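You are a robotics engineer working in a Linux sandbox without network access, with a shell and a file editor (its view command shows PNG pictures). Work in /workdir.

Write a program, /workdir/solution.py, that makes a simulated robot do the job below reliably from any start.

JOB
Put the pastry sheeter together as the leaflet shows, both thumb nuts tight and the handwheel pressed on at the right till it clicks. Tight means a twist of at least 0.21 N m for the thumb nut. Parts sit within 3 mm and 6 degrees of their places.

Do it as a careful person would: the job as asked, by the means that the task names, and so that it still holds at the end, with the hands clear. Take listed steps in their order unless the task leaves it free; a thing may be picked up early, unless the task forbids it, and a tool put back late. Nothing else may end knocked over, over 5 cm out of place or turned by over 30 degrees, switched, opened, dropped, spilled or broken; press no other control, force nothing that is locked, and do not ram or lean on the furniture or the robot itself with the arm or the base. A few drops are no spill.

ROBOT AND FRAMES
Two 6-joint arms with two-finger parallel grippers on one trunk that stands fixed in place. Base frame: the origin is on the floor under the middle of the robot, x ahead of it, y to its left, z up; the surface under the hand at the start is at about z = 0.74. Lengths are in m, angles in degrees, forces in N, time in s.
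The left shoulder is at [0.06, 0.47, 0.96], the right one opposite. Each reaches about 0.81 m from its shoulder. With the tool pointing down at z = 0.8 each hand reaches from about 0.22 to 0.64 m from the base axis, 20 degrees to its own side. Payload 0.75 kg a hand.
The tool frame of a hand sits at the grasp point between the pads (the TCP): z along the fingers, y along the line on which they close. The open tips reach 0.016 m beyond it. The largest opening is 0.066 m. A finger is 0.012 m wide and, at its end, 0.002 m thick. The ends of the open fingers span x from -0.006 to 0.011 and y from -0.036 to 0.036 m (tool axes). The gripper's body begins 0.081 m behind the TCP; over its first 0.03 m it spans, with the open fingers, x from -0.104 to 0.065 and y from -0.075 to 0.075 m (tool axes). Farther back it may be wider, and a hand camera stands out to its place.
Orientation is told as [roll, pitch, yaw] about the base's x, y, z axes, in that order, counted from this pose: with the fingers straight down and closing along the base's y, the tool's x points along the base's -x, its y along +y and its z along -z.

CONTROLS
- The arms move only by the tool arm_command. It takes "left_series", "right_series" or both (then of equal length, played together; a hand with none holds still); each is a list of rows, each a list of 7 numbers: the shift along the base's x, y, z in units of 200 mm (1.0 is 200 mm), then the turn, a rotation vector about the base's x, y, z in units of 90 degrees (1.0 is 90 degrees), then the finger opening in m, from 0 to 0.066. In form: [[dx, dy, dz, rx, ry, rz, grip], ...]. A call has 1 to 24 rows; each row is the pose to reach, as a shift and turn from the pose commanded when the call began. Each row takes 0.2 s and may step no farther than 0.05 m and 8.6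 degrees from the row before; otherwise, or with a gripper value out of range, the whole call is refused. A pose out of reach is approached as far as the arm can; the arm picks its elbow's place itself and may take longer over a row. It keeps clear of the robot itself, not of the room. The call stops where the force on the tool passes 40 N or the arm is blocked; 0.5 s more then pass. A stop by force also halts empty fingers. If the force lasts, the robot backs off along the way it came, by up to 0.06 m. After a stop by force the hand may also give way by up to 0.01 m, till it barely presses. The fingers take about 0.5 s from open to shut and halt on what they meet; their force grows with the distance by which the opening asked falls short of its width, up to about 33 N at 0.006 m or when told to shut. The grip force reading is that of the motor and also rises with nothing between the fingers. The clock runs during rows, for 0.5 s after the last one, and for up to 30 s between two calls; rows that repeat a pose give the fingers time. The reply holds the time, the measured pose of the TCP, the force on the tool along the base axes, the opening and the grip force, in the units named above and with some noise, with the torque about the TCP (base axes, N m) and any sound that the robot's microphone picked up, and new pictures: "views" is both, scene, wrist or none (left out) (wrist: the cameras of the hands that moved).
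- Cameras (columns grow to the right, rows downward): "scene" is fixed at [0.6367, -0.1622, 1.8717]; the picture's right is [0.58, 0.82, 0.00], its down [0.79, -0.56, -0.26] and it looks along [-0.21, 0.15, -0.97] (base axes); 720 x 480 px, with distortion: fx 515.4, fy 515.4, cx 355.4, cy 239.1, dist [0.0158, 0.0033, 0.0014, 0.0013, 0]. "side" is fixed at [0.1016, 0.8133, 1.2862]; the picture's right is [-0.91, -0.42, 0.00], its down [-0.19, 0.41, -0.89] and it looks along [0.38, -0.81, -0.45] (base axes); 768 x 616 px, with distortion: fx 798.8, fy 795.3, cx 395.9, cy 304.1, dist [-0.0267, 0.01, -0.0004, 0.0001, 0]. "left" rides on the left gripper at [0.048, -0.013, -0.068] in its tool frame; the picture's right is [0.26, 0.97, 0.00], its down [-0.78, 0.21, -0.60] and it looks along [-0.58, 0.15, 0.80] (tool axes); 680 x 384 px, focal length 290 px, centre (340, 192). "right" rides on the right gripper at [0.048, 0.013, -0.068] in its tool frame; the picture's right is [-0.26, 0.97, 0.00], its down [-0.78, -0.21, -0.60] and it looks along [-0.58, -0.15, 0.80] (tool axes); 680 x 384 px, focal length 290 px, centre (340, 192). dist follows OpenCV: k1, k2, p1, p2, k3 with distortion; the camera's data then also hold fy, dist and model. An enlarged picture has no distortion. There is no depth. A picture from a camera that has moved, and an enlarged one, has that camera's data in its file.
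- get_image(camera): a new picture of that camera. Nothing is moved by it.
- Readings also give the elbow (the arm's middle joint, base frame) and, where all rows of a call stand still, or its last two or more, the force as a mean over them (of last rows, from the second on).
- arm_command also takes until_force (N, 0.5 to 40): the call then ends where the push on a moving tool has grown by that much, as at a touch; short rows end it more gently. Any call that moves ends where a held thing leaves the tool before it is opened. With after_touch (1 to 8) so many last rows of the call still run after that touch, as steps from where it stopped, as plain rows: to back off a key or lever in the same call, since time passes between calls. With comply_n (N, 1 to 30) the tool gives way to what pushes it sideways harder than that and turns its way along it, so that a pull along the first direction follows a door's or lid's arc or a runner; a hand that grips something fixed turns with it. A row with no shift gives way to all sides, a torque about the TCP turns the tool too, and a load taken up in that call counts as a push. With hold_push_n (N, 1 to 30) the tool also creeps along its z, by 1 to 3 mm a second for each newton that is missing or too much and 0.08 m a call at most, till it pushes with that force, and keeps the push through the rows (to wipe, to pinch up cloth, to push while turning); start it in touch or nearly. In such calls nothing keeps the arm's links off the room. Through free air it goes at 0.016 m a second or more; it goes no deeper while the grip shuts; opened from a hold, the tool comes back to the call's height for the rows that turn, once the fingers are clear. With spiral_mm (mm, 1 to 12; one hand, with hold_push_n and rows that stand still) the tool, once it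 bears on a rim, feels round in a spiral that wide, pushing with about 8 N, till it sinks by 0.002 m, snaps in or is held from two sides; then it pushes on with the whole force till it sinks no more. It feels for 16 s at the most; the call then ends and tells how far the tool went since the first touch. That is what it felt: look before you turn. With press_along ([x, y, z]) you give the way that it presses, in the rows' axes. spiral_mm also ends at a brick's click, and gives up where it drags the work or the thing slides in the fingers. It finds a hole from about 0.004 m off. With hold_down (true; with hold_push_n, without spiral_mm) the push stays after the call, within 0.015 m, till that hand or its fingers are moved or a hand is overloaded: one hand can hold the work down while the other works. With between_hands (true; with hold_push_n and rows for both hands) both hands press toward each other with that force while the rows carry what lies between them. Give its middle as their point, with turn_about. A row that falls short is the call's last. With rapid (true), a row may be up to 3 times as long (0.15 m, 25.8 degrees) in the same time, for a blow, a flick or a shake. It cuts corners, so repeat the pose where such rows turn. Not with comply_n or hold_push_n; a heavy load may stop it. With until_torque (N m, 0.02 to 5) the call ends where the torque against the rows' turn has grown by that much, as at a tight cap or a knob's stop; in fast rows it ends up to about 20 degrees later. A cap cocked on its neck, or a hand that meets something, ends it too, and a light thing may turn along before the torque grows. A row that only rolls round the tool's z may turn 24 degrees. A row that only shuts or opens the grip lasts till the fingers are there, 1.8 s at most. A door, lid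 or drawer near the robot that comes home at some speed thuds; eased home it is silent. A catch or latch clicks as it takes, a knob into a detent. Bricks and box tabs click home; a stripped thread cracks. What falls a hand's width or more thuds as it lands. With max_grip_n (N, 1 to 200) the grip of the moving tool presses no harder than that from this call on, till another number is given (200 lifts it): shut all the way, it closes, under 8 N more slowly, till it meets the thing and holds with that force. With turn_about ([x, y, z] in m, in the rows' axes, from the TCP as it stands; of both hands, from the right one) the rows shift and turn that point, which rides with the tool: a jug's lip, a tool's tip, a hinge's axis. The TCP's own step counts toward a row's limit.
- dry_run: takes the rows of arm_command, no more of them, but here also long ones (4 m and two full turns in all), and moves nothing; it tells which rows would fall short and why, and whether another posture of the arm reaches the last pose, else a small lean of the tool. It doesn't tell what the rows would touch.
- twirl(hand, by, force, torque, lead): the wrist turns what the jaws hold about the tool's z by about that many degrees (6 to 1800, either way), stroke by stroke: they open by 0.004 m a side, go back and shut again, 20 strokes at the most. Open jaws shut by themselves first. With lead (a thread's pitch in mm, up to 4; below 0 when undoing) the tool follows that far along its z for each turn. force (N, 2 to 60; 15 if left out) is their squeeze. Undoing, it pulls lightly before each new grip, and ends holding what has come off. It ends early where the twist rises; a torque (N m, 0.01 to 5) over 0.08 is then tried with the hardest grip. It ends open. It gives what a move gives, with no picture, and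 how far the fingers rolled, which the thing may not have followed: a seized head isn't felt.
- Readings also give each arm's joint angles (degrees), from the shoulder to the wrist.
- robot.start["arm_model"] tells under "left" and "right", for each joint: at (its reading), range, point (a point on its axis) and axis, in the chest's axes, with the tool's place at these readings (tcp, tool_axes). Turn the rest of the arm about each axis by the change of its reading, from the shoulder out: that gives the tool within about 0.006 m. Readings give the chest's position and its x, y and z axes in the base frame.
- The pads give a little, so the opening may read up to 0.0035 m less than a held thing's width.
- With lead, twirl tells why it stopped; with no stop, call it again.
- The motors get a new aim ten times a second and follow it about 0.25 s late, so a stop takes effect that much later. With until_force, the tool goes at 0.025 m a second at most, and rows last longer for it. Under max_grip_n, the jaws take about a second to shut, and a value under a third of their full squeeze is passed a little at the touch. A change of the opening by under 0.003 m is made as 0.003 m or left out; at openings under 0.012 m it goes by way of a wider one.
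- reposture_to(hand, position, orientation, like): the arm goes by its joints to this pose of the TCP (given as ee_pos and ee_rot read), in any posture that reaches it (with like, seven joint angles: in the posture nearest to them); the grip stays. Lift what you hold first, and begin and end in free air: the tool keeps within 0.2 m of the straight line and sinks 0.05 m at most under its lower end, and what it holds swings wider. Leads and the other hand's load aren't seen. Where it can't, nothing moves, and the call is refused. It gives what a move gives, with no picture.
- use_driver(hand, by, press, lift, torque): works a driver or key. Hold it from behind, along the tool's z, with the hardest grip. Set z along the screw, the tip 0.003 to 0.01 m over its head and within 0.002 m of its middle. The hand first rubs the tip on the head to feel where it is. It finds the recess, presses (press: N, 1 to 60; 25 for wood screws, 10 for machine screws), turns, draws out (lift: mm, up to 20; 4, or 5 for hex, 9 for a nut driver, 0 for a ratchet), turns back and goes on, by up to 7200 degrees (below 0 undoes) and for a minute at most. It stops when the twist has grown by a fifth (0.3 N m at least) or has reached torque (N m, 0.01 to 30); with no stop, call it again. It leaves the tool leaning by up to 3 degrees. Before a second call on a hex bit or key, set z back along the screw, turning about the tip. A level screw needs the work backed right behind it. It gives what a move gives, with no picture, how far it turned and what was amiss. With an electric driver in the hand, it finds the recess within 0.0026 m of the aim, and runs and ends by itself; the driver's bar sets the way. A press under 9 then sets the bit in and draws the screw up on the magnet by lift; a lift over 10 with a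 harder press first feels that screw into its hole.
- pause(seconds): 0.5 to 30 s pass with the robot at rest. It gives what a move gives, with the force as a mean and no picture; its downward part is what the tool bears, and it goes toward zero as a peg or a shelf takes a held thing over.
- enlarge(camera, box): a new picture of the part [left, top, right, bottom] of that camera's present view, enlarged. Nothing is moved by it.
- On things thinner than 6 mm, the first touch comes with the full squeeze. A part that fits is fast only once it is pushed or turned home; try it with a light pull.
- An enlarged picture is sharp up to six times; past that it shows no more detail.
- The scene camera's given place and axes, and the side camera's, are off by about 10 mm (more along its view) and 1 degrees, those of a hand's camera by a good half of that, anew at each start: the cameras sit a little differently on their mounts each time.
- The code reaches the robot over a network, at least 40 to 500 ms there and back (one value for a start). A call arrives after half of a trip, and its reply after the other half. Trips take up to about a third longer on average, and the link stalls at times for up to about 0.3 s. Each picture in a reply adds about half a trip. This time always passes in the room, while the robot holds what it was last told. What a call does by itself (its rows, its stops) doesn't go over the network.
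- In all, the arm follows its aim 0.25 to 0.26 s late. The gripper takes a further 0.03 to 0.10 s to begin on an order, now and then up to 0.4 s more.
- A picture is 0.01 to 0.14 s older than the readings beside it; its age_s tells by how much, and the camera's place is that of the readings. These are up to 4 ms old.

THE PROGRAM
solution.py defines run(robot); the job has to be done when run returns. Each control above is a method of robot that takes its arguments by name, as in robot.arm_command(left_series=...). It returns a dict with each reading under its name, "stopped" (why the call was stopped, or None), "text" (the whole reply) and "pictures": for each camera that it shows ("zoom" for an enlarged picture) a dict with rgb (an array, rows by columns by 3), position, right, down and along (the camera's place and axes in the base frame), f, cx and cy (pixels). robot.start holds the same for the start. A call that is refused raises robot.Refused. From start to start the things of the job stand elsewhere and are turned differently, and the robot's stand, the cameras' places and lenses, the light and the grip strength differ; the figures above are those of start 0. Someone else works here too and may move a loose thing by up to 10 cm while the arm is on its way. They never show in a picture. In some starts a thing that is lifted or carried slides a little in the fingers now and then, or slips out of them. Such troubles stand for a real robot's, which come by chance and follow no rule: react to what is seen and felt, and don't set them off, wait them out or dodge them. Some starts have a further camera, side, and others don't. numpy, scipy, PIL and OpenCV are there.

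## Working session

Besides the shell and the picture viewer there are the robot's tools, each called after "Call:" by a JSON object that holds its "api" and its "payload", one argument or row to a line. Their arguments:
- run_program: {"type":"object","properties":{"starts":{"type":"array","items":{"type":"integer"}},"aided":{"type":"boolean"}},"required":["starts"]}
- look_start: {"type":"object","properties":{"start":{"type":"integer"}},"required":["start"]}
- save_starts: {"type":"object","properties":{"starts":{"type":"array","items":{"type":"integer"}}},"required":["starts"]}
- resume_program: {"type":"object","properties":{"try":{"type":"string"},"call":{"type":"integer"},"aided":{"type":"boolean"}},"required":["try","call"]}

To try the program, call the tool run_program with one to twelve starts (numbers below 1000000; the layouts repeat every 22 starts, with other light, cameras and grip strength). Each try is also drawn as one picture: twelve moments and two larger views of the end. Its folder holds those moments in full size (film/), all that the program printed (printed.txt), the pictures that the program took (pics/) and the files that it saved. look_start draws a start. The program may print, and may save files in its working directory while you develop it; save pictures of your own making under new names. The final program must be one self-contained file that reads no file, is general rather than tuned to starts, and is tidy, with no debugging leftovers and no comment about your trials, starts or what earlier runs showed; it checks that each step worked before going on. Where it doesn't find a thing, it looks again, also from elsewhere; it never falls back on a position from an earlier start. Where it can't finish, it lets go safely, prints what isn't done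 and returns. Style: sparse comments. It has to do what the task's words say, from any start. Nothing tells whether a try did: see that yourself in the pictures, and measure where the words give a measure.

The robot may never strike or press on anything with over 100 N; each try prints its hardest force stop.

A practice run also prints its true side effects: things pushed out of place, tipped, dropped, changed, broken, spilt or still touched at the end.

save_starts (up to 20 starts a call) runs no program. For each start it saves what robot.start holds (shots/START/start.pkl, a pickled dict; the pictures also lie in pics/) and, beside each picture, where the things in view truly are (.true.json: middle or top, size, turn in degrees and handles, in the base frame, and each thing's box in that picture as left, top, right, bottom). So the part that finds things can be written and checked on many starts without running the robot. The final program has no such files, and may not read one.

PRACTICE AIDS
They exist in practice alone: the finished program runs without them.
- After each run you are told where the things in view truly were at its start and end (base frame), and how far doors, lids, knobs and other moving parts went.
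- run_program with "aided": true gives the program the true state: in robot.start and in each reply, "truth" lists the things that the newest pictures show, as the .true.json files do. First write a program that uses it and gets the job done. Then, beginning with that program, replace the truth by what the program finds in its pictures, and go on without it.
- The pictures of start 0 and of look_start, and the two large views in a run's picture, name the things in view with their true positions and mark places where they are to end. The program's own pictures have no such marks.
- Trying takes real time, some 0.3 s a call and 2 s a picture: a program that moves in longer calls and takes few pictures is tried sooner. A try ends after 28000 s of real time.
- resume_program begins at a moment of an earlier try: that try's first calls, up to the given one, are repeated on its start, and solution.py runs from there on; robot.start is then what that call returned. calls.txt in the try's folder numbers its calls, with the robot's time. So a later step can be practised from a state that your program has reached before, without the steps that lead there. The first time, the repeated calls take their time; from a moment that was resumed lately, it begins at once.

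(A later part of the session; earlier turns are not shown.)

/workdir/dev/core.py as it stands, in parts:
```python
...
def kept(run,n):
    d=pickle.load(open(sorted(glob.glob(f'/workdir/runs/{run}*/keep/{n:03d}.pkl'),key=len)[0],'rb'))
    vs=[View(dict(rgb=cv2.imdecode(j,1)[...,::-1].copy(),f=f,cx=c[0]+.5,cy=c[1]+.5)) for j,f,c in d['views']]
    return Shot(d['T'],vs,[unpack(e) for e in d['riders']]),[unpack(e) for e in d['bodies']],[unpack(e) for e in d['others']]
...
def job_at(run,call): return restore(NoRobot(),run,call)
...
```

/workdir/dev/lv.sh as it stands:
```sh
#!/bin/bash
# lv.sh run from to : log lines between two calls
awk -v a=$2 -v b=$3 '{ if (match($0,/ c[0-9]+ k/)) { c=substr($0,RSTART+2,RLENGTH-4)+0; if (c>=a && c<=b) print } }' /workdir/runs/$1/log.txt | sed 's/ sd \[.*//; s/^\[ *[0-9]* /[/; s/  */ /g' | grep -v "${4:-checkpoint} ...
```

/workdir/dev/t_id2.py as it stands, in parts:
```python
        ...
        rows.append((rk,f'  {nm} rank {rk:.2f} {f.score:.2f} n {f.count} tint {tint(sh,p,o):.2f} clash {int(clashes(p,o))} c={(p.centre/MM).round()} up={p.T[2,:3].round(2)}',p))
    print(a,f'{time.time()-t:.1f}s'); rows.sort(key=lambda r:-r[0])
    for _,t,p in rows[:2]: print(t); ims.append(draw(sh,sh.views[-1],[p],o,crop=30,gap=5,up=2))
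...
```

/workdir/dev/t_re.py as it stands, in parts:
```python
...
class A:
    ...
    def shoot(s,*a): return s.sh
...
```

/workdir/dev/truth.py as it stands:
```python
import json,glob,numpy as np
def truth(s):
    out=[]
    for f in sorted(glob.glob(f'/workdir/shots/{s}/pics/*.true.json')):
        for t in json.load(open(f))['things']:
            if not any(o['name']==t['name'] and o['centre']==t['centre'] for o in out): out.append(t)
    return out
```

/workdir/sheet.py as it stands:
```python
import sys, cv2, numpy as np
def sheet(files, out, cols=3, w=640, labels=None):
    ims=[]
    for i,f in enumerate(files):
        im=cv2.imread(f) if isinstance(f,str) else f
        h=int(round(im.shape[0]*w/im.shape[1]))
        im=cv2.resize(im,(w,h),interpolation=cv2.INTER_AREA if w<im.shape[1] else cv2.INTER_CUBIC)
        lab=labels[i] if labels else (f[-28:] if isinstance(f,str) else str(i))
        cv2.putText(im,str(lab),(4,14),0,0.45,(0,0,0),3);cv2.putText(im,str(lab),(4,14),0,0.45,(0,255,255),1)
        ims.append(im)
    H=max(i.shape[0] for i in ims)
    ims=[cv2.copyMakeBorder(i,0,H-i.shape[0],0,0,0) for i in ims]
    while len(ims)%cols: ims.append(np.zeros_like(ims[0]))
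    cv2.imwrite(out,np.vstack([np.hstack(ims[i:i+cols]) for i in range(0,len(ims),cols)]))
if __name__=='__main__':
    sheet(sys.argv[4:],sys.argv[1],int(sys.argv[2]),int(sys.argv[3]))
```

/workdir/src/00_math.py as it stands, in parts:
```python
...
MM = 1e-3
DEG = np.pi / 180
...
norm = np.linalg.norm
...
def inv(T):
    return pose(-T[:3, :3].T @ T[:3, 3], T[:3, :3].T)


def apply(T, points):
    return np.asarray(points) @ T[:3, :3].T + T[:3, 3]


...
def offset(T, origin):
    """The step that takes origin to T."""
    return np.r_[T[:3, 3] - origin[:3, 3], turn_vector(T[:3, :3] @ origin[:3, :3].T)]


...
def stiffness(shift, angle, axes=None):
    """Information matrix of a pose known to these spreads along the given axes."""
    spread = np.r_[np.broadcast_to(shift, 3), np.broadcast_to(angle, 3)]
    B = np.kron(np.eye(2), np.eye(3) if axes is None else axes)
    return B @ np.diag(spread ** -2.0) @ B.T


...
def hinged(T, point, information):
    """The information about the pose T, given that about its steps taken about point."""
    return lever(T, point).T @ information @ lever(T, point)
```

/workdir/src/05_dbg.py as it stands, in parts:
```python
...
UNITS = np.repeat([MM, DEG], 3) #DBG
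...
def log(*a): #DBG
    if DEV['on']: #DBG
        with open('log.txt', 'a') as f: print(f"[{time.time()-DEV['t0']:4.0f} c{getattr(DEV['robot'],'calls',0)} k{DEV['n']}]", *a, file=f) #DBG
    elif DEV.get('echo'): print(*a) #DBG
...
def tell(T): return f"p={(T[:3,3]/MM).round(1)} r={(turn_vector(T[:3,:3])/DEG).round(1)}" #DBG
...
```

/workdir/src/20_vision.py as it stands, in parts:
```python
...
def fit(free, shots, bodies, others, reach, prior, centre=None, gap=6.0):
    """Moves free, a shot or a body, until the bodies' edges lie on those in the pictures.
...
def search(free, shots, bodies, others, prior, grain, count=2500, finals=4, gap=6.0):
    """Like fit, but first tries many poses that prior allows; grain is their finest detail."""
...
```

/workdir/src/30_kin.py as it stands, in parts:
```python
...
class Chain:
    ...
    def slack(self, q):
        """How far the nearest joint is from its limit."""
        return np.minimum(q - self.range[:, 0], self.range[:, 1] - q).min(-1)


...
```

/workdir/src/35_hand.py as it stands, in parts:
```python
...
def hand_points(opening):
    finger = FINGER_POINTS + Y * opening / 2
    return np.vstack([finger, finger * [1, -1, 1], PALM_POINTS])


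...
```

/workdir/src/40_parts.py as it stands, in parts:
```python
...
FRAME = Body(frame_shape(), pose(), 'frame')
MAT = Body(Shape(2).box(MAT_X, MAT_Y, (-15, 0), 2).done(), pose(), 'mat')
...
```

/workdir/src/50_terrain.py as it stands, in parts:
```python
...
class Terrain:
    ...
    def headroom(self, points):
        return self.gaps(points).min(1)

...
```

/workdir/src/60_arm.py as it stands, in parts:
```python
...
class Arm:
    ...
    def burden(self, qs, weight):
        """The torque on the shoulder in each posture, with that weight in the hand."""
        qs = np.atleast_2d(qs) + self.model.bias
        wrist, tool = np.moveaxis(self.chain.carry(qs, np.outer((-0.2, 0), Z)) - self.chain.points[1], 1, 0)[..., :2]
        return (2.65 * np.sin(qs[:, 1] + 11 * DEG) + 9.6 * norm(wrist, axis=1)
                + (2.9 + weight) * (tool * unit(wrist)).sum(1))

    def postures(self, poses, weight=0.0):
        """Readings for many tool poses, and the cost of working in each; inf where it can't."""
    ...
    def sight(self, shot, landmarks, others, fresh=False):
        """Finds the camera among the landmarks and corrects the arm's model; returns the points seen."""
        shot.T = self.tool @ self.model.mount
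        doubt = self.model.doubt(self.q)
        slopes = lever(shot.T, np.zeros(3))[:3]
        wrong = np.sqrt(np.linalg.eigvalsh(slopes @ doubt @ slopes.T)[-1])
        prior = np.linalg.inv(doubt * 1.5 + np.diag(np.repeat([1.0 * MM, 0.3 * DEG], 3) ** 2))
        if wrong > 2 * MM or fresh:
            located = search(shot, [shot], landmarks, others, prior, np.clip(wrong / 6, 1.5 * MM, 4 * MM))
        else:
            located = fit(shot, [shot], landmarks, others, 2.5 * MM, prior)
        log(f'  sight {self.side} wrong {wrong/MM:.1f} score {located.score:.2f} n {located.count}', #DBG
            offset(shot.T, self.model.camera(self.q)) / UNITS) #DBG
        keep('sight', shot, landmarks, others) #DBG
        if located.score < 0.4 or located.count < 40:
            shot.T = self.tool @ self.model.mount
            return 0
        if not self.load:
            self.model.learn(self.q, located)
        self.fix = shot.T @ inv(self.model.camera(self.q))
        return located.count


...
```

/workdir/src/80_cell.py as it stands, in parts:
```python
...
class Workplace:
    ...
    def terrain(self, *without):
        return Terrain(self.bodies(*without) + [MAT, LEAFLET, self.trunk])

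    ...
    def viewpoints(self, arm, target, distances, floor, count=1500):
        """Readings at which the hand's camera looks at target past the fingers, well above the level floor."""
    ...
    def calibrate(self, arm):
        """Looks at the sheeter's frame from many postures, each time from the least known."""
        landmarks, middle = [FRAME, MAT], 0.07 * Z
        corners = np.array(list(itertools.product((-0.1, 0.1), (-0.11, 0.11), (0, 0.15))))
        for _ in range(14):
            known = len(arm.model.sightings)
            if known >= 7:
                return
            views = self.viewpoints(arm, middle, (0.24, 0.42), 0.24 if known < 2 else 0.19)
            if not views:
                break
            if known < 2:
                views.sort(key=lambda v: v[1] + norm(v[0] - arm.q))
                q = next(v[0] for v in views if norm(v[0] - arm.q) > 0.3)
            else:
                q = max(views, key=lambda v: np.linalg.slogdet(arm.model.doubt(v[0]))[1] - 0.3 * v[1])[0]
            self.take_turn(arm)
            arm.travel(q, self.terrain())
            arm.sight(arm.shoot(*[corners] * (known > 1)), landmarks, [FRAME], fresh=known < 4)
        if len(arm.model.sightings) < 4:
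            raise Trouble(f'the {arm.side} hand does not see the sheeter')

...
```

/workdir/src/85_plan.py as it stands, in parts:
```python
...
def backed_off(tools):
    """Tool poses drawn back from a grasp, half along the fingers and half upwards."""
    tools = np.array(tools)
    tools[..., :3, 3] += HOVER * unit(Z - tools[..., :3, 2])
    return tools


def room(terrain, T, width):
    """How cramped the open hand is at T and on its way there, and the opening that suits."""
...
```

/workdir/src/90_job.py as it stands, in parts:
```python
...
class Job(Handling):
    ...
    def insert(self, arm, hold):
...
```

View /workdir/v/a.png

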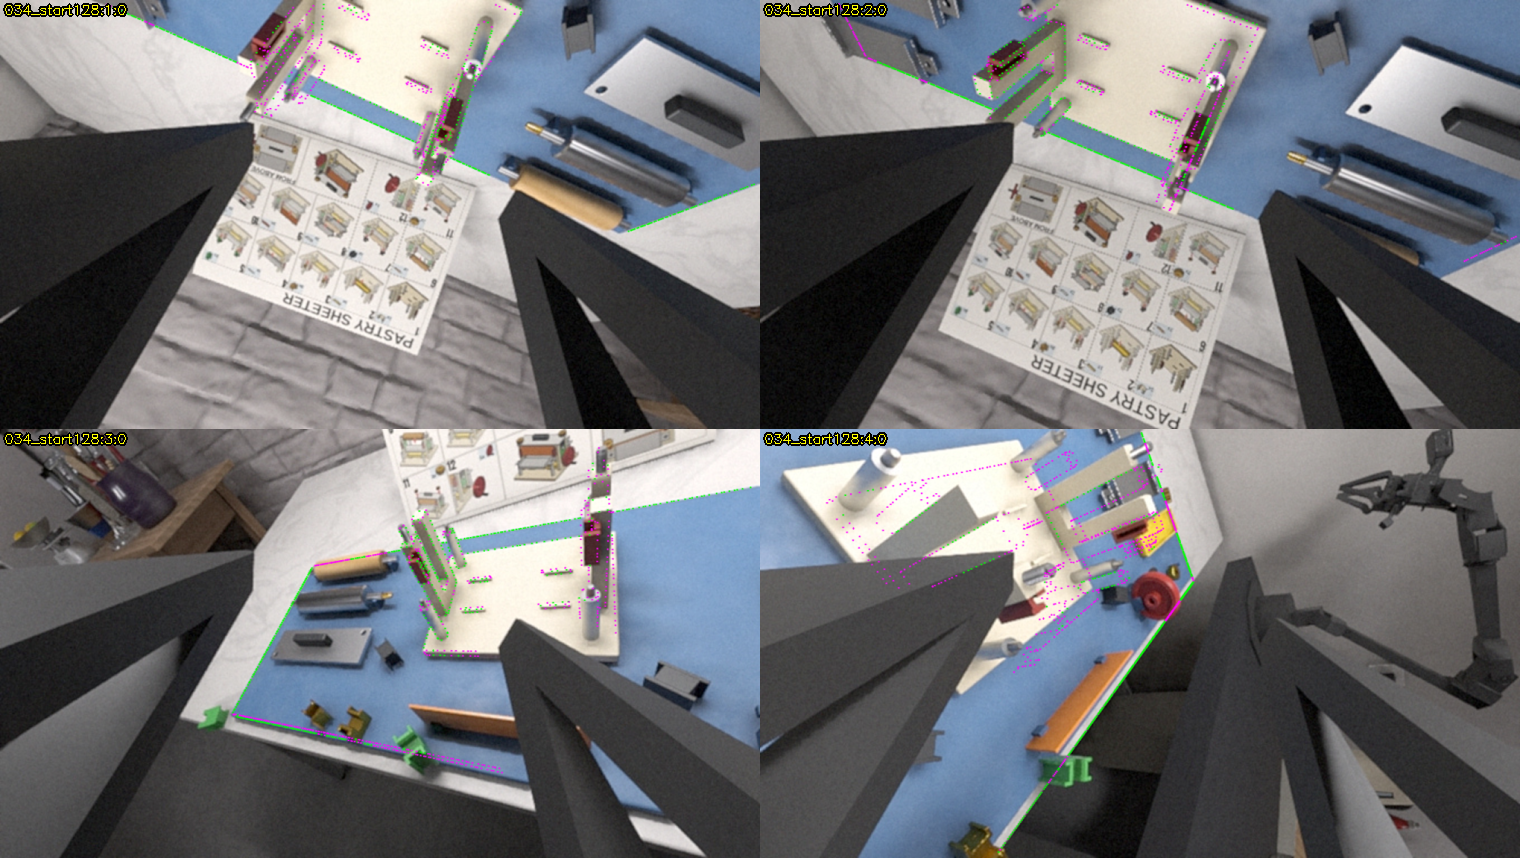

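```bash
cd /workdir/dev; sed -n '/^def scatter/,/^def [a-z]*(/p' ../src/*.py | head -12; grep sight ../runs/034_start130/log.txt | head -20 | cut -c1-130; cat > t_cal.py <<'E'
from core import *
for a in sys.argv[1:]:
    r,n=a.split(':'); sh,b,o=kept(r,int(n)); T0=sh.T.copy()
    for grain,count in ((4,2500),(8,5000),(4,10000)):
        sh.T=T0.copy(); t=time.time()
        prior=np.linalg.inv(np.diag(np.repeat([25*MM,3.5*DEG],3)**2))
        f=search(sh,[sh],[FRAME,MAT],[FRAME],prior,grain*MM,count); s1=f.score
        f=search(sh,[sh],[FRAME,MAT],[FRAME],hinged(sh.T,0.05*Z,stiffness(5*MM,3*DEG)),1.5*MM,2500)
        print(a,grain,count,f'{s1:.2f} {f.score:.2f}',offset(sh.T,T0)/UNITS,f'{time.time()-t:.1f}s')
E
python3 t_cal.py 034_start128:1 034_start128:2 034_start128:3 034_start128:4 034_start130:5 033_start93:12 032_start73:3; for d in ../runs/03[1234]_*; do grep "sight" $d/log.txt | grep -v "wrong [0-9]\.\|wrong 1[0-9]\." | cut -d']' -f2-; done
```

```text
def scatter(information, count):
    """Pose steps spread over what the information allows, the first of them zero."""
    steps = np.random.default_rng(1).normal(size=(count, 6))
    steps[0] = 0
    return steps @ np.linalg.cholesky(np.linalg.inv(information)).T


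def search(free, shots, bodies, others, prior, grain, count=2500, finals=4, gap=6.0):
[  18 c5 k0]   sight left wrong 45.1 score 0.75 n 811 [-12.92  37.87   3.68  -0.1    1.93  -1.23]
[  21 c7 k1]   sight left wrong 3.8 score 0.60 n 1021 [ 0.35 -4.12  2.09  0.51  0.09  0.34]
[  30 c11 k2]   sight left wrong 8.7 score 0.66 n 1397 [ 0.05  2.84 -2.52 -0.08 -0.55 -0.2 ]
[  40 c15 k3]   sight left wrong 3.6 score 0.70 n 1351 [-2.23  0.47 -1.07  0.23 -0.2   1.1 ]
[  50 c19 k4]   sight left wrong 1.4 score 0.40 n 1461 [ 0.61 -4.27  4.24  0.79  0.38  0.31]
[  53 c22 k5]   sight left wrong 1.4 score 0.39 n 1465 [ 0.52 -4.68  3.99  0.82  0.39  0.33]
[  56 c25 k6]   sight left wrong 1.4 score 0.40 n 1442 [ 0.52 -4.24  3.73  0.78  0.38  0.29]
[  59 c28 k7]   sight left wrong 1.4 score 0.40 n 1468 [ 0.73 -4.4   4.06  0.77  0.41  0.34]
[  61 c31 k8]   sight left wrong 1.4 score 0.40 n 1443 [ 0.72 -4.24  3.48  0.75  0.37  0.28]
[  69 c35 k9]   sight left wrong 0.9 score 0.66 n 1267 [ 0.91 -0.55  2.67 -0.04  0.16 -0.07]
[  75 c38 k10]   sight left wrong 0.8 score 0.66 n 1102 [ 1.72  2.01 -0.9  -0.08  0.13 -0.08]
[  92 c42 k11]   sight right wrong 44.0 score 0.72 n 959 [-16.59  18.9    5.06   1.86   3.28  -1.32]
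[  95 c44 k12]   sight right wrong 2.6 score 0.72 n 1316 [ 1.56 -0.79  1.17 -0.06  0.19  0.01]
[ 105 c48 k13]   sight right wrong 11.5 score 0.77 n 1586 [ 3.3   9.38  1.72 -0.45  0.42  0.02]
[ 119 c53 k14]   sight right wrong 4.7 score 0.68 n 1489 [ 4.86 -0.62 -0.54  0.59  0.21  0.36]
[ 127 c57 k15]   sight right wrong 1.4 score 0.74 n 1493 [-0.98  1.49  1.67 -0.11  0.09 -0.19]
[ 135 c61 k16]   sight right wrong 0.8 score 0.68 n 1493 [-1.08  0.22 -0.16  0.11 -0.28  0.13]
[ 144 c65 k17]   sight right wrong 0.9 score 0.65 n 1635 [ 2.19  0.22 -1.98  0.28 -0.02  0.24]
[ 260 c97 k39]   sight right wrong 0.7 score 0.92 n 118 [ 0.53  0.16  2.   -0.12 -0.13  0.04]
[ 265 c100 k40]   sight right wrong 0.7 score 0.75 n 585 [ 0.89  0.71  2.   -0.03 -0.05  0.02]
034_start128:1 4 2500 0.73 0.73 [ 10.79  -4.73 -10.7    0.85  -0.12   1.08] 0.5s
034_start128:1 8 5000 0.73 0.73 [ 10.8   -4.73 -10.7    0.85  -0.11   1.08] 0.6s
034_start128:1 4 10000 0.73 0.73 [ 10.8   -4.73 -10.7    0.85  -0.11   1.08] 0.7s
034_start128:2 4 2500 0.75 0.75 [  3.99 -10.73  -7.95   0.53  -0.34   0.61] 0.5s
034_start128:2 8 5000 0.75 0.75 [  3.99 -10.73  -7.95   0.53  -0.34   0.61] 0.6s
034_start128:2 4 10000 0.75 0.75 [  3.99 -10.73  -7.95   0.53  -0.34   0.61] 0.7s
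034_start128:3 4 2500 0.69 0.69 [ 4.56 -0.7  -3.66  0.24  0.    0.39] 0.9s
034_start128:3 8 5000 0.69 0.69 [ 4.56 -0.7  -3.66  0.24  0.    0.39] 1.0s
034_start128:3 4 10000 0.69 0.69 [ 4.56 -0.7  -3.66  0.24  0.    0.39] 1.3s
034_start128:4 4 2500 0.65 0.65 [-18.53 -14.61  -6.82  -0.05  -0.54  -0.23] 0.6s
034_start128:4 8 5000 0.65 0.65 [-18.53 -14.61  -6.82  -0.06  -0.54  -0.23] 0.6s
034_start128:4 4 10000 0.65 0.65 [-18.53 -14.61  -6.82  -0.06  -0.54  -0.23] 0.7s
034_start130:5 4 2500 0.61 0.61 [ 3.27  7.95 -4.58 -0.55 -0.14 -0.45] 0.9s
034_start130:5 8 5000 0.61 0.61 [ 3.27  7.94 -4.57 -0.55 -0.14 -0.44] 1.0s
034_start130:5 4 10000 0.61 0.61 [ 3.27  7.94 -4.57 -0.55 -0.14 -0.44] 1.2s
033_start93:12 4 2500 0.72 0.72 [-4.25 -6.59  2.14  0.17 -0.09  0.5 ] 0.8s
033_start93:12 8 5000 0.72 0.72 [-4.25 -6.58  2.14  0.17 -0.09  0.5 ] 0.9s
033_start93:12 4 10000 0.72 0.72 [-4.25 -6.58  2.14  0.17 -0.09  0.5 ] 1.1s
032_start73:3 4 2500 0.54 0.54 [ 0.01  0.    0.   -0.    0.   -0.  ] 0.7s
032_start73:3 8 5000 0.54 0.54 [ 0.01  0.01 -0.01 -0.    0.    0.  ] 0.8s
032_start73:3 4 10000 0.54 0.54 [ 0.01  0.    0.   -0.    0.   -0.  ] 0.9s
   sight left wrong 46.7 score 0.58 n 920 [-10.03   4.37   2.56   1.29  -0.91  -3.99]
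   sight right wrong 41.9 score 0.78 n 927 [-11.42  10.47  -0.68   0.18  -1.4   -0.77]
   sight left wrong 45.0 score 0.71 n 877 [ 4.93  8.02 -2.72  2.31 -2.52 -1.55]
   sight right wrong 47.0 score 0.70 n 807 [-3.21 21.51  8.6   4.06  4.02 -4.85]
   sight left wrong 44.7 score 0.74 n 757 [-4.23  9.4   0.78 -0.53  3.47  4.92]
   sight right wrong 47.3 score 0.65 n 778 [-4.43  9.19 -5.02 -0.24 -2.71  3.74]
   sight left wrong 45.4 score 0.71 n 985 [  5.3  -38.39   1.67  -1.43   2.25   3.09]
   sight right wrong 45.6 score 0.70 n 852 [ -0.12 -26.69  -3.4   -1.87   0.85  -1.14]
   sight left wrong 44.9 score 0.72 n 901 [ -3.4  -22.2    0.39  -0.96   1.88   1.91]
   sight right wrong 42.8 score 0.73 n 1086 [ -4.08 -36.     2.11   0.49   1.62  -1.37]
 TROUBLE no dough table is in sight
 TROUBLE no dough table is in sight
 TROUBLE no dough table is in sight
   sight left wrong 44.5 score 0.71 n 763 [-23.09   3.07   3.83  -0.88   0.58  -0.03]
   sight right wrong 45.6 score 0.74 n 831 [-13.03   4.54  -2.65   2.48   1.63  -0.91]
   sight left wrong 44.6 score 0.75 n 868 [ 4.84 13.13 -6.7   3.32 -1.87  0.83]
   sight right wrong 46.8 score 0.74 n 794 [-7.42 17.36  1.82  0.95 -0.36 -1.89]
   sight left wrong 45.4 score 0.74 n 941 [ 2.27 -4.21 -3.28  2.24  1.37 -1.07]
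   sight right wrong 45.4 score 0.70 n 907 [-14.09 -25.29   5.24  -0.03   1.86  -1.15]
 TROUBLE no handwheel is in sight
 TROUBLE no handwheel is in sight
   sight left wrong 44.1 score 0.72 n 872 [17.   17.15 -0.34  0.29  1.93 -1.76]
   sight right wrong 46.0 score 0.77 n 901 [-5.82 24.52 -3.66 -2.51 -4.39  0.54]
   sight left wrong 45.4 score 0.65 n 929 [-15.67  17.82 -13.23   1.79   1.1   -1.05]
   sight right wrong 45.5 score 0.66 n 934 [-34.37  14.54   7.88   3.41   1.27  -3.45]
   sight left wrong 44.7 score 0.73 n 843 [ -9.99 -29.34  -3.53   0.71   1.54   3.17]
   sight right wrong 45.7 score 0.70 n 835 [ -1.99 -28.04   3.6    0.11   2.45   0.02]
   sight left wrong 44.7 score 0.68 n 846 [10.56 12.92 -0.1  -1.28  1.02  1.74]
   sight right wrong 46.7 score 0.70 n 809 [-1.71 25.66 -8.25 -1.19 -0.03 -2.14]
   sight left wrong 44.6 score 0.72 n 882 [ -9.98 -25.13   3.15  -1.01  -0.02   1.09]
   sight right wrong 45.5 score 0.72 n 833 [ -7.12 -14.6    4.7   -1.4    3.19  -1.48]
   sight left wrong 44.4 score 0.68 n 632 [-39.65  55.98  -7.02   0.3   -0.57  -0.03]
   sight right wrong 44.1 score 0.67 n 956 [-41.59  60.04  -3.97   0.26   0.42  -0.08]
   sight left wrong 44.5 score 0.73 n 880 [  7.93 -14.75   0.38  -0.63   1.18   4.26]
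   sight right wrong 46.8 score 0.73 n 746 [ 15.12 -11.79  11.55   3.8    0.56  -4.97]
   sight left wrong 45.3 score 0.65 n 1077 [-25.27   2.18 -10.5   -0.65  -1.63  -1.15]
   sight right wrong 43.4 score 0.73 n 769 [-25.64   1.6   -5.74  -2.2    1.48   1.22]
   sight left wrong 43.5 score 0.79 n 853 [ 6.47 -5.41  6.91  2.74  0.15 -1.65]
   sight right wrong 46.0 score 0.72 n 924 [ 7.25 -6.54 -7.45 -1.14 -0.66  1.39]
   sight left wrong 46.8 score 0.62 n 874 [ 4.24 28.89  6.42  0.45 -0.54 -4.89]
   sight right wrong 42.9 score 0.73 n 1038 [ 2.83 21.56 -5.74  1.13 -1.72 -0.2 ]
   sight left wrong 42.9 score 0.77 n 802 [-20.54   0.27  -0.49   1.86  -1.25   1.14]
   sight right wrong 45.9 score 0.69 n 768 [-27.24  -1.59  14.54   3.05   1.55  -2.93]
   sight left wrong 45.5 score 0.69 n 893 [-28.2   -8.31   0.78  -0.27  -0.29   0.91]
   sight right wrong 45.5 score 0.71 n 792 [-20.74 -14.07   9.52   0.79  -0.67  -1.6 ]
   sight left wrong 43.9 score 0.72 n 916 [ -2.34 -12.84  -2.28   2.84   0.09  -0.59]
   sight right wrong 46.0 score 0.74 n 917 [ 9.97 -7.72 -6.25 -1.18 -0.83  1.98]
   sight left wrong 41.4 score 0.78 n 975 [29.86 11.54 -6.49  1.87 -0.34 -1.41]
   sight right wrong 46.8 score 0.69 n 793 [21.09 13.38  2.67  2.81  0.77 -3.51]
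   sight left wrong 45.4 score 0.65 n 964 [  0.65   5.9  -11.86   2.63   2.05  -0.99]
   sight right wrong 45.3 score 0.74 n 844 [-13.53   7.67  -2.6    2.75   0.52  -3.34]
   sight left wrong 44.0 score 0.69 n 786 [-7.65 33.54 -4.39 -2.31  0.18  1.91]
   sight right wrong 46.8 score 0.71 n 838 [-0.5  46.61 -6.67 -1.16 -0.13 -0.65]
 TROUBLE no wooden roller is in sight
 TROUBLE no wooden roller is in sight
 TROUBLE no wooden roller is in sight
 TROUBLE no wooden roller is in sight
 TROUBLE no wooden roller is in sight
 FAILED wooden roller no wooden roller is in sight
   sight left wrong 44.8 score 0.76 n 908 [-1.87 -0.51 -4.87 -1.17  2.51  1.52]
   sight right wrong 44.9 score 0.71 n 1007 [ -6.86 -14.64  -4.54   0.3    1.54  -1.79]
   sight left wrong 45.2 score 0.72 n 1057 [-21.34   3.72  -5.7    0.79   0.41   1.17]
   sight right wrong 42.5 score 0.70 n 1321 [-22.86   7.52  -2.19  -1.52  -1.09  -0.93]
   sight left wrong 44.6 score 0.79 n 965 [ 20.32 -25.15  -1.55  -1.04  -0.06   1.64]
   sight right wrong 46.2 score 0.73 n 762 [ 13.49 -18.93  -2.22  -0.86   2.54  -0.85]
 TROUBLE no steel roller is in sight
 TROUBLE no steel roller is in sight
 TROUBLE no steel roller is in sight
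 TROUBLE no steel roller is in sight
 FAILED steel roller no steel roller is in sight
   sight left wrong 44.6 score 0.77 n 932 [ 21.17 -16.31  -4.27  -0.56   1.14  -0.19]
   sight right wrong 45.6 score 0.72 n 814 [ 13.26 -30.24   9.43   2.32  -0.12  -1.77]
   sight left wrong 44.6 score 0.74 n 788 [-17.42  -0.91   1.64   0.44  -0.06  -0.49]
   sight right wrong 45.2 score 0.71 n 846 [-15.53   4.51  -8.3    1.4    0.5   -0.05]
   sight left wrong 44.5 score 0.74 n 859 [  2.47 -12.17  -4.62  -0.25   0.35   4.27]
   sight right wrong 46.8 score 0.76 n 757 [-10.24   1.64  -1.03   3.84   0.22  -5.34]
   sight left wrong 44.8 score 0.72 n 852 [  3.57 -13.34   5.43   0.1    1.38   2.8 ]
   sight right wrong 46.0 score 0.70 n 898 [20.74 -9.28  6.65  1.12  2.48  0.21]
   sight left wrong 44.8 score 0.69 n 715 [-25.19  10.58  11.78  -1.16   3.35   3.71]
   sight right wrong 47.2 score 0.69 n 736 [-18.33   0.68  -6.57  -0.11  -2.6    2.07]
   sight left wrong 44.8 score 0.72 n 782 [-13.7   -0.35   4.61  -1.61   1.42   3.99]
   sight right wrong 46.5 score 0.73 n 754 [-7.94  6.49 -4.83 -1.35  0.64 -0.5 ]
   sight left wrong 44.7 score 0.73 n 958 [ 12.67 -38.77  -4.57   0.76   0.01  -0.26]
   sight right wrong 45.4 score 0.72 n 790 [  2.04 -38.25   0.55   0.78  -0.64  -0.12]
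   sight left wrong 44.7 score 0.71 n 790 [ 0.94 23.85 -5.32 -1.13  1.5  -0.01]
   sight right wrong 46.9 score 0.68 n 801 [-12.32  21.92   0.57   2.34   0.62  -1.23]
   sight left wrong 44.7 score 0.80 n 784 [-18.22  -5.35  -9.17   3.21  -1.64   1.49]
   sight right wrong 46.6 score 0.73 n 765 [-22.85   2.47 -12.18   1.57  -0.54  -2.16]
   sight left wrong 44.7 score 0.71 n 857 [19.02 36.7  -1.94 -1.63  0.7  -1.8 ]
   sight right wrong 46.9 score 0.67 n 838 [21.86 37.36  0.38 -0.35 -2.63  1.6 ]
   sight left wrong 44.5 score 0.74 n 834 [-3.27  5.64 -7.14  3.02 -1.39 -0.99]
   sight right wrong 46.1 score 0.72 n 921 [ 1.73  5.62 -8.32 -1.51 -0.51  2.16]
   sight left wrong 46.8 score 0.61 n 939 [10.02 -5.32 -2.83  1.61 -0.73 -4.94]
   sight right wrong 42.8 score 0.72 n 1115 [-17.09  -3.02  -4.21   1.34  -0.91  -0.91]
   sight left wrong 45.0 score 0.49 n 881 [10.53 -8.16  1.54  1.21 -2.47 -0.91]
   sight left wrong 45.1 score 0.75 n 811 [-12.92  37.87   3.68  -0.1    1.93  -1.23]
   sight right wrong 44.0 score 0.72 n 959 [-16.59  18.9    5.06   1.86   3.28  -1.32]
   sight left wrong 46.3 score 0.64 n 889 [ 21.19  17.15 -20.4    3.93   0.83  -1.04]
   sight right wrong 45.6 score 0.72 n 930 [-11.14   2.1    7.35   3.12   0.27  -3.76]
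```

```bash
cd /workdir; python3 - <<'E'
import sys; sys.path.insert(0,'/workdir/dev'); from ed import sub
sub('60', """            located = fit(shot, [shot], landmarks, others, 2.5 * MM, prior)
""", """            located = fit(shot, [shot], landmarks, others, 2.5 * MM, prior)
        for spread in (20, 7, 30, 12) if fresh else (7,):
            if located.score < (0.66 if fresh else 0.55) and located.count > 300:
                again = search(shot, [shot], landmarks, others, stiffness(spread * MM, spread * DEG / 7), (1 + spread / 8) * MM)
                log(f'  again {spread}: {located.score:.2f} -> {again.score:.2f}') #DBG
                located = again if again.score > located.score + 0.05 else located
                shot.T = located.T
""")
sub('60', "if located.score < 0.4 or located.count < 40:", "if located.score < (0.5 if fresh else 0.4) or located.count < 40:")
sub('80', """            arm.sight(arm.shoot(*[corners] * (known > 1)), landmarks, [FRAME], fresh=known < 4)
""", """            if not arm.sight(arm.shoot(*[corners] * (known > 1)), landmarks, [FRAME], fresh=True):
                blind.append(q)
""")
sub('80', """            views = self.viewpoints(arm, middle, (0.24, 0.42), 0.24 if known < 2 else 0.19)
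""", """            views = [v for v in self.viewpoints(arm, middle, (0.24, 0.42), 0.24 if known < 2 else 0.19)
                     if all(norm(v[0] - q) > 0.3 for q in blind + [arm.q])]
""")
sub('80', """                views.sort(key=lambda v: v[1] + norm(v[0] - arm.q))
                q = next(v[0] for v in views if norm(v[0] - arm.q) > 0.3)
""", """                q = min(views, key=lambda v: v[1] + norm(v[0] - arm.q))[0]
""")
sub('80', "landmarks, middle = [FRAME, MAT], 0.07 * Z", "landmarks, middle, blind = [FRAME, MAT], 0.07 * Z, []")
E
grep -h "sight" runs/034_*/log.txt | awk '{for(i=1;i<=NF;i++) if($i=="score" && $(i+1)<0.58 && $(i+3)>100) print}' | grep -v "c[0-9] \|c[0-3][0-9] " | cut -c1-120 | head -30; dev/lv.sh 034_start124 325 365 'checkpoint\|sheeter' 200
```

```text
[1228 c409 k147]   sight right wrong 0.5 score 0.53 n 348 [-1.58 -0.28  0.28  0.07 -0.42  0.29]
[2715 c764 k238]   sight right wrong 0.6 score 0.55 n 123 [-0.56  0.17  0.2  -0.19  0.01 -0.09]
[2720 c766 k239]   sight right wrong 0.6 score 0.51 n 201 [-0.33  0.59  0.6  -0.07  0.04  0.27]
[1473 c484 k171]   sight right wrong 0.5 score 0.47 n 598 [-0.15  0.59 -6.02  0.08  0.45 -0.23]
[1383 c452 k160]   sight right wrong 0.5 score 0.57 n 443 [-4.45 -0.72  0.22  0.04 -1.09 -0.03]
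[1895 c606 k218]   sight left wrong 0.6 score 0.56 n 101 [ 0.21  0.1  -0.54 -0.06  0.04  0.29]
[1269 c474 k160]   sight left wrong 0.5 score 0.57 n 139 [-1.86  0.55  0.37  0.12 -0.45  0.07]
[c327 k111] recheck gap block 0.83 0.83 n 349 p=[-110.3 168.1 -0.3] r=[ 1.2 -0.2 -1.1] by [-0.48 0.81 -0.21]
[c327 k111] lying 0.83 rank 1.99 vs 2.00 p=[-110.3 168.1 -0.2] r=[ 1.2 -0.2 -1. ]
[c330 k112] at grasp [-0.75 0.51 1.58 0.08 -0.05 0.05]
[c331 k112] shut 19.9 of 20.7 force 33.4 [-1.64 0.81 1.58 0.08 0.14 0.35]
[c334 k112] feel 0.89 n 724 slip 1 [-0.74 0.13 -0.57 -0.58 -0.08 0.06] sway [0. 0. 0. 0. 0. 0.]
[c334 k113] == right gap block
[c335 k114] plan right gap block: right g384 w21 cost 1.4 via 0 [1.4] tilt [15] open 34 rel 2 
[c338 k114] sight right wrong 0.5 score 0.80 n 752 [ 0.36 -0.27 0.56 -0.02 0.06 -0.06]
[c338 k115] feel 0.90 n 703 slip 1 [ 0.02 0. -0.01 -0.01 -0. -0.02] sway [0. 0. 0. 0. 0. 0.]
[c339 k116] above [ 1.49 -0.67 73.05 -0.17 -0.11 -0.54]
[c340 k116] peck [-0.84 0.3 60.39 -0.26 0.19 -0.06]
[c341 k116] down 0 [-0.71 -0.44 2.48 0.08 0.05 0.33]
[c346 k116] sight right wrong 0.5 score 0.81 n 1179 [ 0.16 -0.19 0.6 -0.04 -0.08 0.05]
[c346 k117] inspect right gap block 0.85 n 475 [ 0.35 -0.09 -0.13 -0.31 -0.8 0.44]
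[c346 k118] == wooden roller
[c347 k119] plan wooden roller: left g57 w38 cost 21.1 via 1 [11.5, 0.0, 0.0, 0.1] tilt [47, 15] open 50 rel 0 p=[-170. 140. 19.] r=[ -0. -0. -150.]
[c347 k119] plan wooden roller: left g58 w38 cost 21.1 via 1 [11.1, 0.0, 0.2, 0.3] tilt [47, 15] open 50 rel 0 p=[-185. 170. 19.] r=[ 0. 0. 180.]
[c352 k119] recheck wooden roller 0.86 0.86 n 218 p=[ 88.7 288.1 20. ] r=[0.4 0. 0.4] by [-0.42 -1.45 -2.92]
[c352 k120] TROUBLE the wooden roller keeps eluding the hand
[c352 k120] == wooden roller
[c358 k121] recheck wooden roller 0.82 0.82 n 431 p=[ 88.2 289.5 19.2] r=[-0. 0. -0.] by [-0.45 1.37 -0.77]
[c358 k122] TROUBLE no grasp takes the wooden roller to its place
[c358 k122] == wooden roller
[c363 k123] recheck wooden roller 0.83 0.83 n 416 p=[ 88.5 289.5 19.2] r=[-0. 0. -0.] by [ 0.34 0.04 -0.07]
[c363 k124] TROUBLE no grasp takes the wooden roller to its place
[c363 k124] == wooden roller
```

```bash
cd /workdir/dev; cat > t_124.py <<'E'
from core import *
for run,c in (('034_start124',346),('034_start124',352),('034_start124',358)):
    job=job_at(run,c); part=[p for p in job.parts if p.name=='wooden roller'][0]; arm=job.arms[0]; kind=part.kind
    print(c,tell(part.T),'shoulder',arm.shoulder/MM,'bias',arm.model.bias/DEG, 'base',arm.model.x[:6]/UNITS)
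    poses=part.T@kind.twins; tools=(poses[:,None]@np.array([g.T for g in kind.grasps])); 
    tw,ix=np.nonzero((tools[...,2,2]<-0.25)&(abs(tools[...,2,1])<0.8)); tools=tools[tw,ix]
    q,bend=arm.chain.postures(inv(arm.model.base)@tools); q=q-arm.model.bias; cost=arm.postures(tools,kind.weight)[1]; cb=arm.postures(backed_off(tools),kind.weight)[1]
    ter=job.terrain(part); rows=[]
    for k in np.flatnonzero((bend>5*DEG)&(arm.chain.slack(q)>0)):
        r=room(ter,tools[k],kind.grasps[ix[k]].width)[0]
        rows.append((-bend[k],f'g{ix[k]} tilt {np.degrees(np.arccos(-tools[k][2,2])):.0f} askew {tools[k][2,1]:.2f} bend {bend[k]/DEG:.0f} q {(q[k]/DEG).round()} burden {arm.burden(q[k],kind.weight)[0]:.2f} cost {cost[k]:.1f} {cb[k]:.1f} room {r} head {ter.headroom(apply(tools[k],hand_points(0.044)))[:2]/MM}'))
    for _,t in sorted(rows)[:(24 if c==346 else 12)]: print('  ',t)
E
python3 t_124.py
```

```text
346 p=[ 89.1 289.6  22.9] r=[-0.1 -0.  -0. ] shoulder [-581.11  557.64  201.53] bias [ 0.6  -0.58 -0.59 -0.09  0.68 -4.25] base [-5.23 -0.56 -8.67 -0.28  0.79 -0.75]
   g58 tilt 47 askew -0.71 bend 45 q [ 33.  60.  56.   1.  16. 106.] burden 12.19 cost 14.6 5.0 room 1.9 head [1.61 0.11]
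   g89 tilt 47 askew -0.71 bend 45 q [ 33.  60.  56.   1.  16. 106.] burden 12.19 cost 14.6 5.0 room 1.9 head [1.61 0.11]
   g59 tilt 52 askew 0.71 bend 45 q [  29.   61.   56.   56.   22. -129.] burden 12.18 cost 13.9 4.1 room inf head [ 1.01 -0.49]
   g88 tilt 52 askew 0.71 bend 45 q [  29.   61.   56.   56.   22. -129.] burden 12.18 cost 13.9 4.1 room inf head [ 1.01 -0.49]
   g57 tilt 47 askew 0.71 bend 44 q [ 34.  60.  56.  -0.  17. -71.] burden 12.20 cost 15.2 5.0 room 1.9 head [1.61 0.11]
   g90 tilt 47 askew 0.71 bend 44 q [ 34.  60.  56.  -0.  17. -71.] burden 12.20 cost 15.2 5.0 room 1.9 head [1.61 0.11]
   g60 tilt 52 askew -0.71 bend 44 q [28. 62. 56. 57. 22. 50.] burden 12.20 cost 14.5 4.2 room inf head [-5.62 -8.94]
   g87 tilt 52 askew -0.71 bend 44 q [28. 62. 56. 57. 22. 50.] burden 12.20 cost 14.5 4.2 room inf head [-5.62 -8.94]
   g38 tilt 47 askew -0.71 bend 43 q [ 33.  61.  55.   1.  17. 106.] burden 12.25 cost 17.4 5.4 room inf head [-1.12 -2.62]
   g9 tilt 47 askew -0.71 bend 43 q [ 33.  61.  55.   1.  17. 106.] burden 12.25 cost 17.4 5.4 room inf head [-1.12 -2.62]
   g10 tilt 52 askew 0.71 bend 43 q [  29.   62.   55.   55.   22. -128.] burden 12.24 cost 16.7 4.5 room inf head [-1.44 -5.99]
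   g37 tilt 52 askew 0.71 bend 43 q [  29.   62.   55.   55.   22. -128.] burden 12.24 cost 16.7 4.5 room inf head [-1.44 -5.99]
   g39 tilt 47 askew 0.71 bend 43 q [ 34.  61.  54.  -0.  17. -71.] burden 12.26 cost 18.1 5.4 room inf head [-1.12 -2.62]
   g8 tilt 47 askew 0.71 bend 43 q [ 34.  61.  54.  -0.  17. -71.] burden 12.26 cost 18.1 5.4 room inf head [-1.12 -2.62]
   g11 tilt 52 askew -0.71 bend 43 q [28. 63. 54. 56. 23. 51.] burden 12.26 cost 17.4 4.6 room inf head [-6.51 -8.01]
   g36 tilt 52 askew -0.71 bend 43 q [28. 63. 54. 56. 23. 51.] burden 12.26 cost 17.4 4.6 room inf head [-6.51 -8.01]
   g70 tilt 52 askew 0.71 bend 42 q [  31.   63.   54.   52.   21. -123.] burden 12.30 cost 19.6 5.1 room 5.7 head [ 1.03 -0.47]
   g77 tilt 52 askew 0.71 bend 42 q [  31.   63.   54.   52.   21. -123.] burden 12.30 cost 19.6 5.1 room 5.7 head [ 1.03 -0.47]
   g69 tilt 52 askew -0.71 bend 41 q [30. 63. 53. 53. 22. 56.] burden 12.31 cost 20.2 5.2 room 5.7 head [ 1.03 -0.47]
   g78 tilt 52 askew -0.71 bend 41 q [30. 63. 53. 53. 22. 56.] burden 12.31 cost 20.2 5.2 room 5.7 head [ 1.03 -0.47]
   g71 tilt 47 askew -0.71 bend 41 q [ 35.  62.  53.  -3.  18. 112.] burden 12.32 cost 21.1 5.8 room 1.9 head [1.63 0.13]
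   g76 tilt 47 askew -0.71 bend 41 q [ 35.  62.  53.  -3.  18. 112.] burden 12.32 cost 21.1 5.8 room 1.9 head [1.63 0.13]
   g72 tilt 47 askew 0.71 bend 40 q [ 36.  62.  52.  -5.  19. -66.] burden 12.34 cost 22.2 6.0 room 1.9 head [1.63 0.13]
   g75 tilt 47 askew 0.71 bend 40 q [ 36.  62.  52.  -5.  19. -66.] burden 12.34 cost 22.2 6.0 room 1.9 head [1.63 0.13]
352 p=[ 88.7 288.1  20. ] r=[0.4 0.  0.4] shoulder [-581.11  557.64  201.53] bias [ 0.6  -0.58 -0.59 -0.09  0.68 -4.25] base [-5.23 -0.56 -8.67 -0.28  0.79 -0.75]
   g59 tilt 52 askew 0.71 bend 45 q [  29.   62.   56.   55.   21. -128.] burden 12.18 cost 14.1 4.2 room inf head [-1.74 -3.24]
   g88 tilt 52 askew 0.71 bend 45 q [  29.   62.   56.   55.   21. -128.] burden 12.18 cost 14.1 4.2 room inf head [-1.74 -3.24]
   g58 tilt 47 askew -0.71 bend 44 q [ 34.  60.  56.  -1.  16. 109.] burden 12.19 cost 15.0 5.1 room inf head [-1.12 -2.62]
   g89 tilt 47 askew -0.71 bend 44 q [ 34.  60.  56.  -1.  16. 109.] burden 12.19 cost 15.0 5.1 room inf head [-1.12 -2.62]
   g60 tilt 52 askew -0.71 bend 44 q [28. 62. 56. 56. 22. 51.] burden 12.20 cost 14.6 4.3 room inf head [ -7.9  -11.23]
   g87 tilt 52 askew -0.71 bend 44 q [28. 62. 56. 56. 22. 51.] burden 12.20 cost 14.6 4.3 room inf head [ -7.9  -11.23]
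   g57 tilt 47 askew 0.71 bend 44 q [ 34.  61.  56.  -3.  17. -68.] burden 12.21 cost 15.7 5.1 room inf head [-1.12 -2.62]
   g90 tilt 47 askew 0.71 bend 44 q [ 34.  61.  56.  -3.  17. -68.] burden 12.21 cost 15.7 5.1 room inf head [-1.12 -2.62]
   g10 tilt 52 askew 0.71 bend 43 q [  29.   63.   55.   54.   21. -127.] burden 12.24 cost 16.9 4.7 room inf head [-4.2 -5.7]
   g37 tilt 52 askew 0.71 bend 43 q [  29.   63.   55.   54.   21. -127.] burden 12.24 cost 16.9 4.7 room inf head [-4.2 -5.7]
   g38 tilt 47 askew -0.71 bend 43 q [ 34.  62.  55.  -1.  17. 109.] burden 12.26 cost 17.9 5.5 room inf head [-3.86 -5.36]
   g9 tilt 47 askew -0.71 bend 43 q [ 34.  62.  55.  -1.  17. 109.] burden 12.26 cost 17.9 5.5 room inf head [-3.86 -5.36]
358 p=[ 88.2 289.5  19.2] r=[-0.  0. -0.] shoulder [-581.11  557.64  201.53] bias [ 0.6  -0.58 -0.59 -0.09  0.68 -4.25] base [-5.23 -0.56 -8.67 -0.28  0.79 -0.75]
   g58 tilt 47 askew -0.71 bend 45 q [ 34.  60.  57.   1.  16. 106.] burden 12.18 cost 14.4 5.0 room inf head [-2.07 -3.57]
   g89 tilt 47 askew -0.71 bend 45 q [ 34.  60.  57.   1.  16. 106.] burden 12.18 cost 14.4 5.0 room inf head [-2.07 -3.57]
   g59 tilt 52 askew 0.71 bend 45 q [  29.   62.   57.   57.   22. -130.] burden 12.17 cost 13.7 4.1 room inf head [-2.67 -4.17]
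   g88 tilt 52 askew 0.71 bend 45 q [  29.   62.   57.   57.   22. -130.] burden 12.17 cost 13.7 4.1 room inf head [-2.67 -4.17]
   g57 tilt 47 askew 0.71 bend 44 q [ 34.  61.  56.  -1.  16. -71.] burden 12.20 cost 15.1 5.1 room inf head [-2.07 -3.57]
   g90 tilt 47 askew 0.71 bend 44 q [ 34.  61.  56.  -1.  16. -71.] burden 12.20 cost 15.1 5.1 room inf head [-2.07 -3.57]
   g60 tilt 52 askew -0.71 bend 44 q [28. 62. 56. 58. 22. 49.] burden 12.19 cost 14.3 4.2 room inf head [-11.08 -13.62]
   g87 tilt 52 askew -0.71 bend 44 q [28. 62. 56. 58. 22. 49.] burden 12.19 cost 14.3 4.2 room inf head [-11.08 -13.62]
   g38 tilt 47 askew -0.71 bend 43 q [ 34.  61.  55.   1.  16. 106.] burden 12.24 cost 17.2 5.4 room inf head [-4.8 -6.3]
   g9 tilt 47 askew -0.71 bend 43 q [ 34.  61.  55.   1.  16. 106.] burden 12.24 cost 17.2 5.4 room inf head [-4.8 -6.3]
   g10 tilt 52 askew 0.71 bend 43 q [  29.   63.   55.   56.   22. -129.] burden 12.23 cost 16.4 4.5 room inf head [-5.12 -6.62]
   g37 tilt 52 askew 0.71 bend 43 q [  29.   63.   55.   56.   22. -129.] burden 12.23 cost 16.4 4.5 room inf head [-5.12 -6.62]
```

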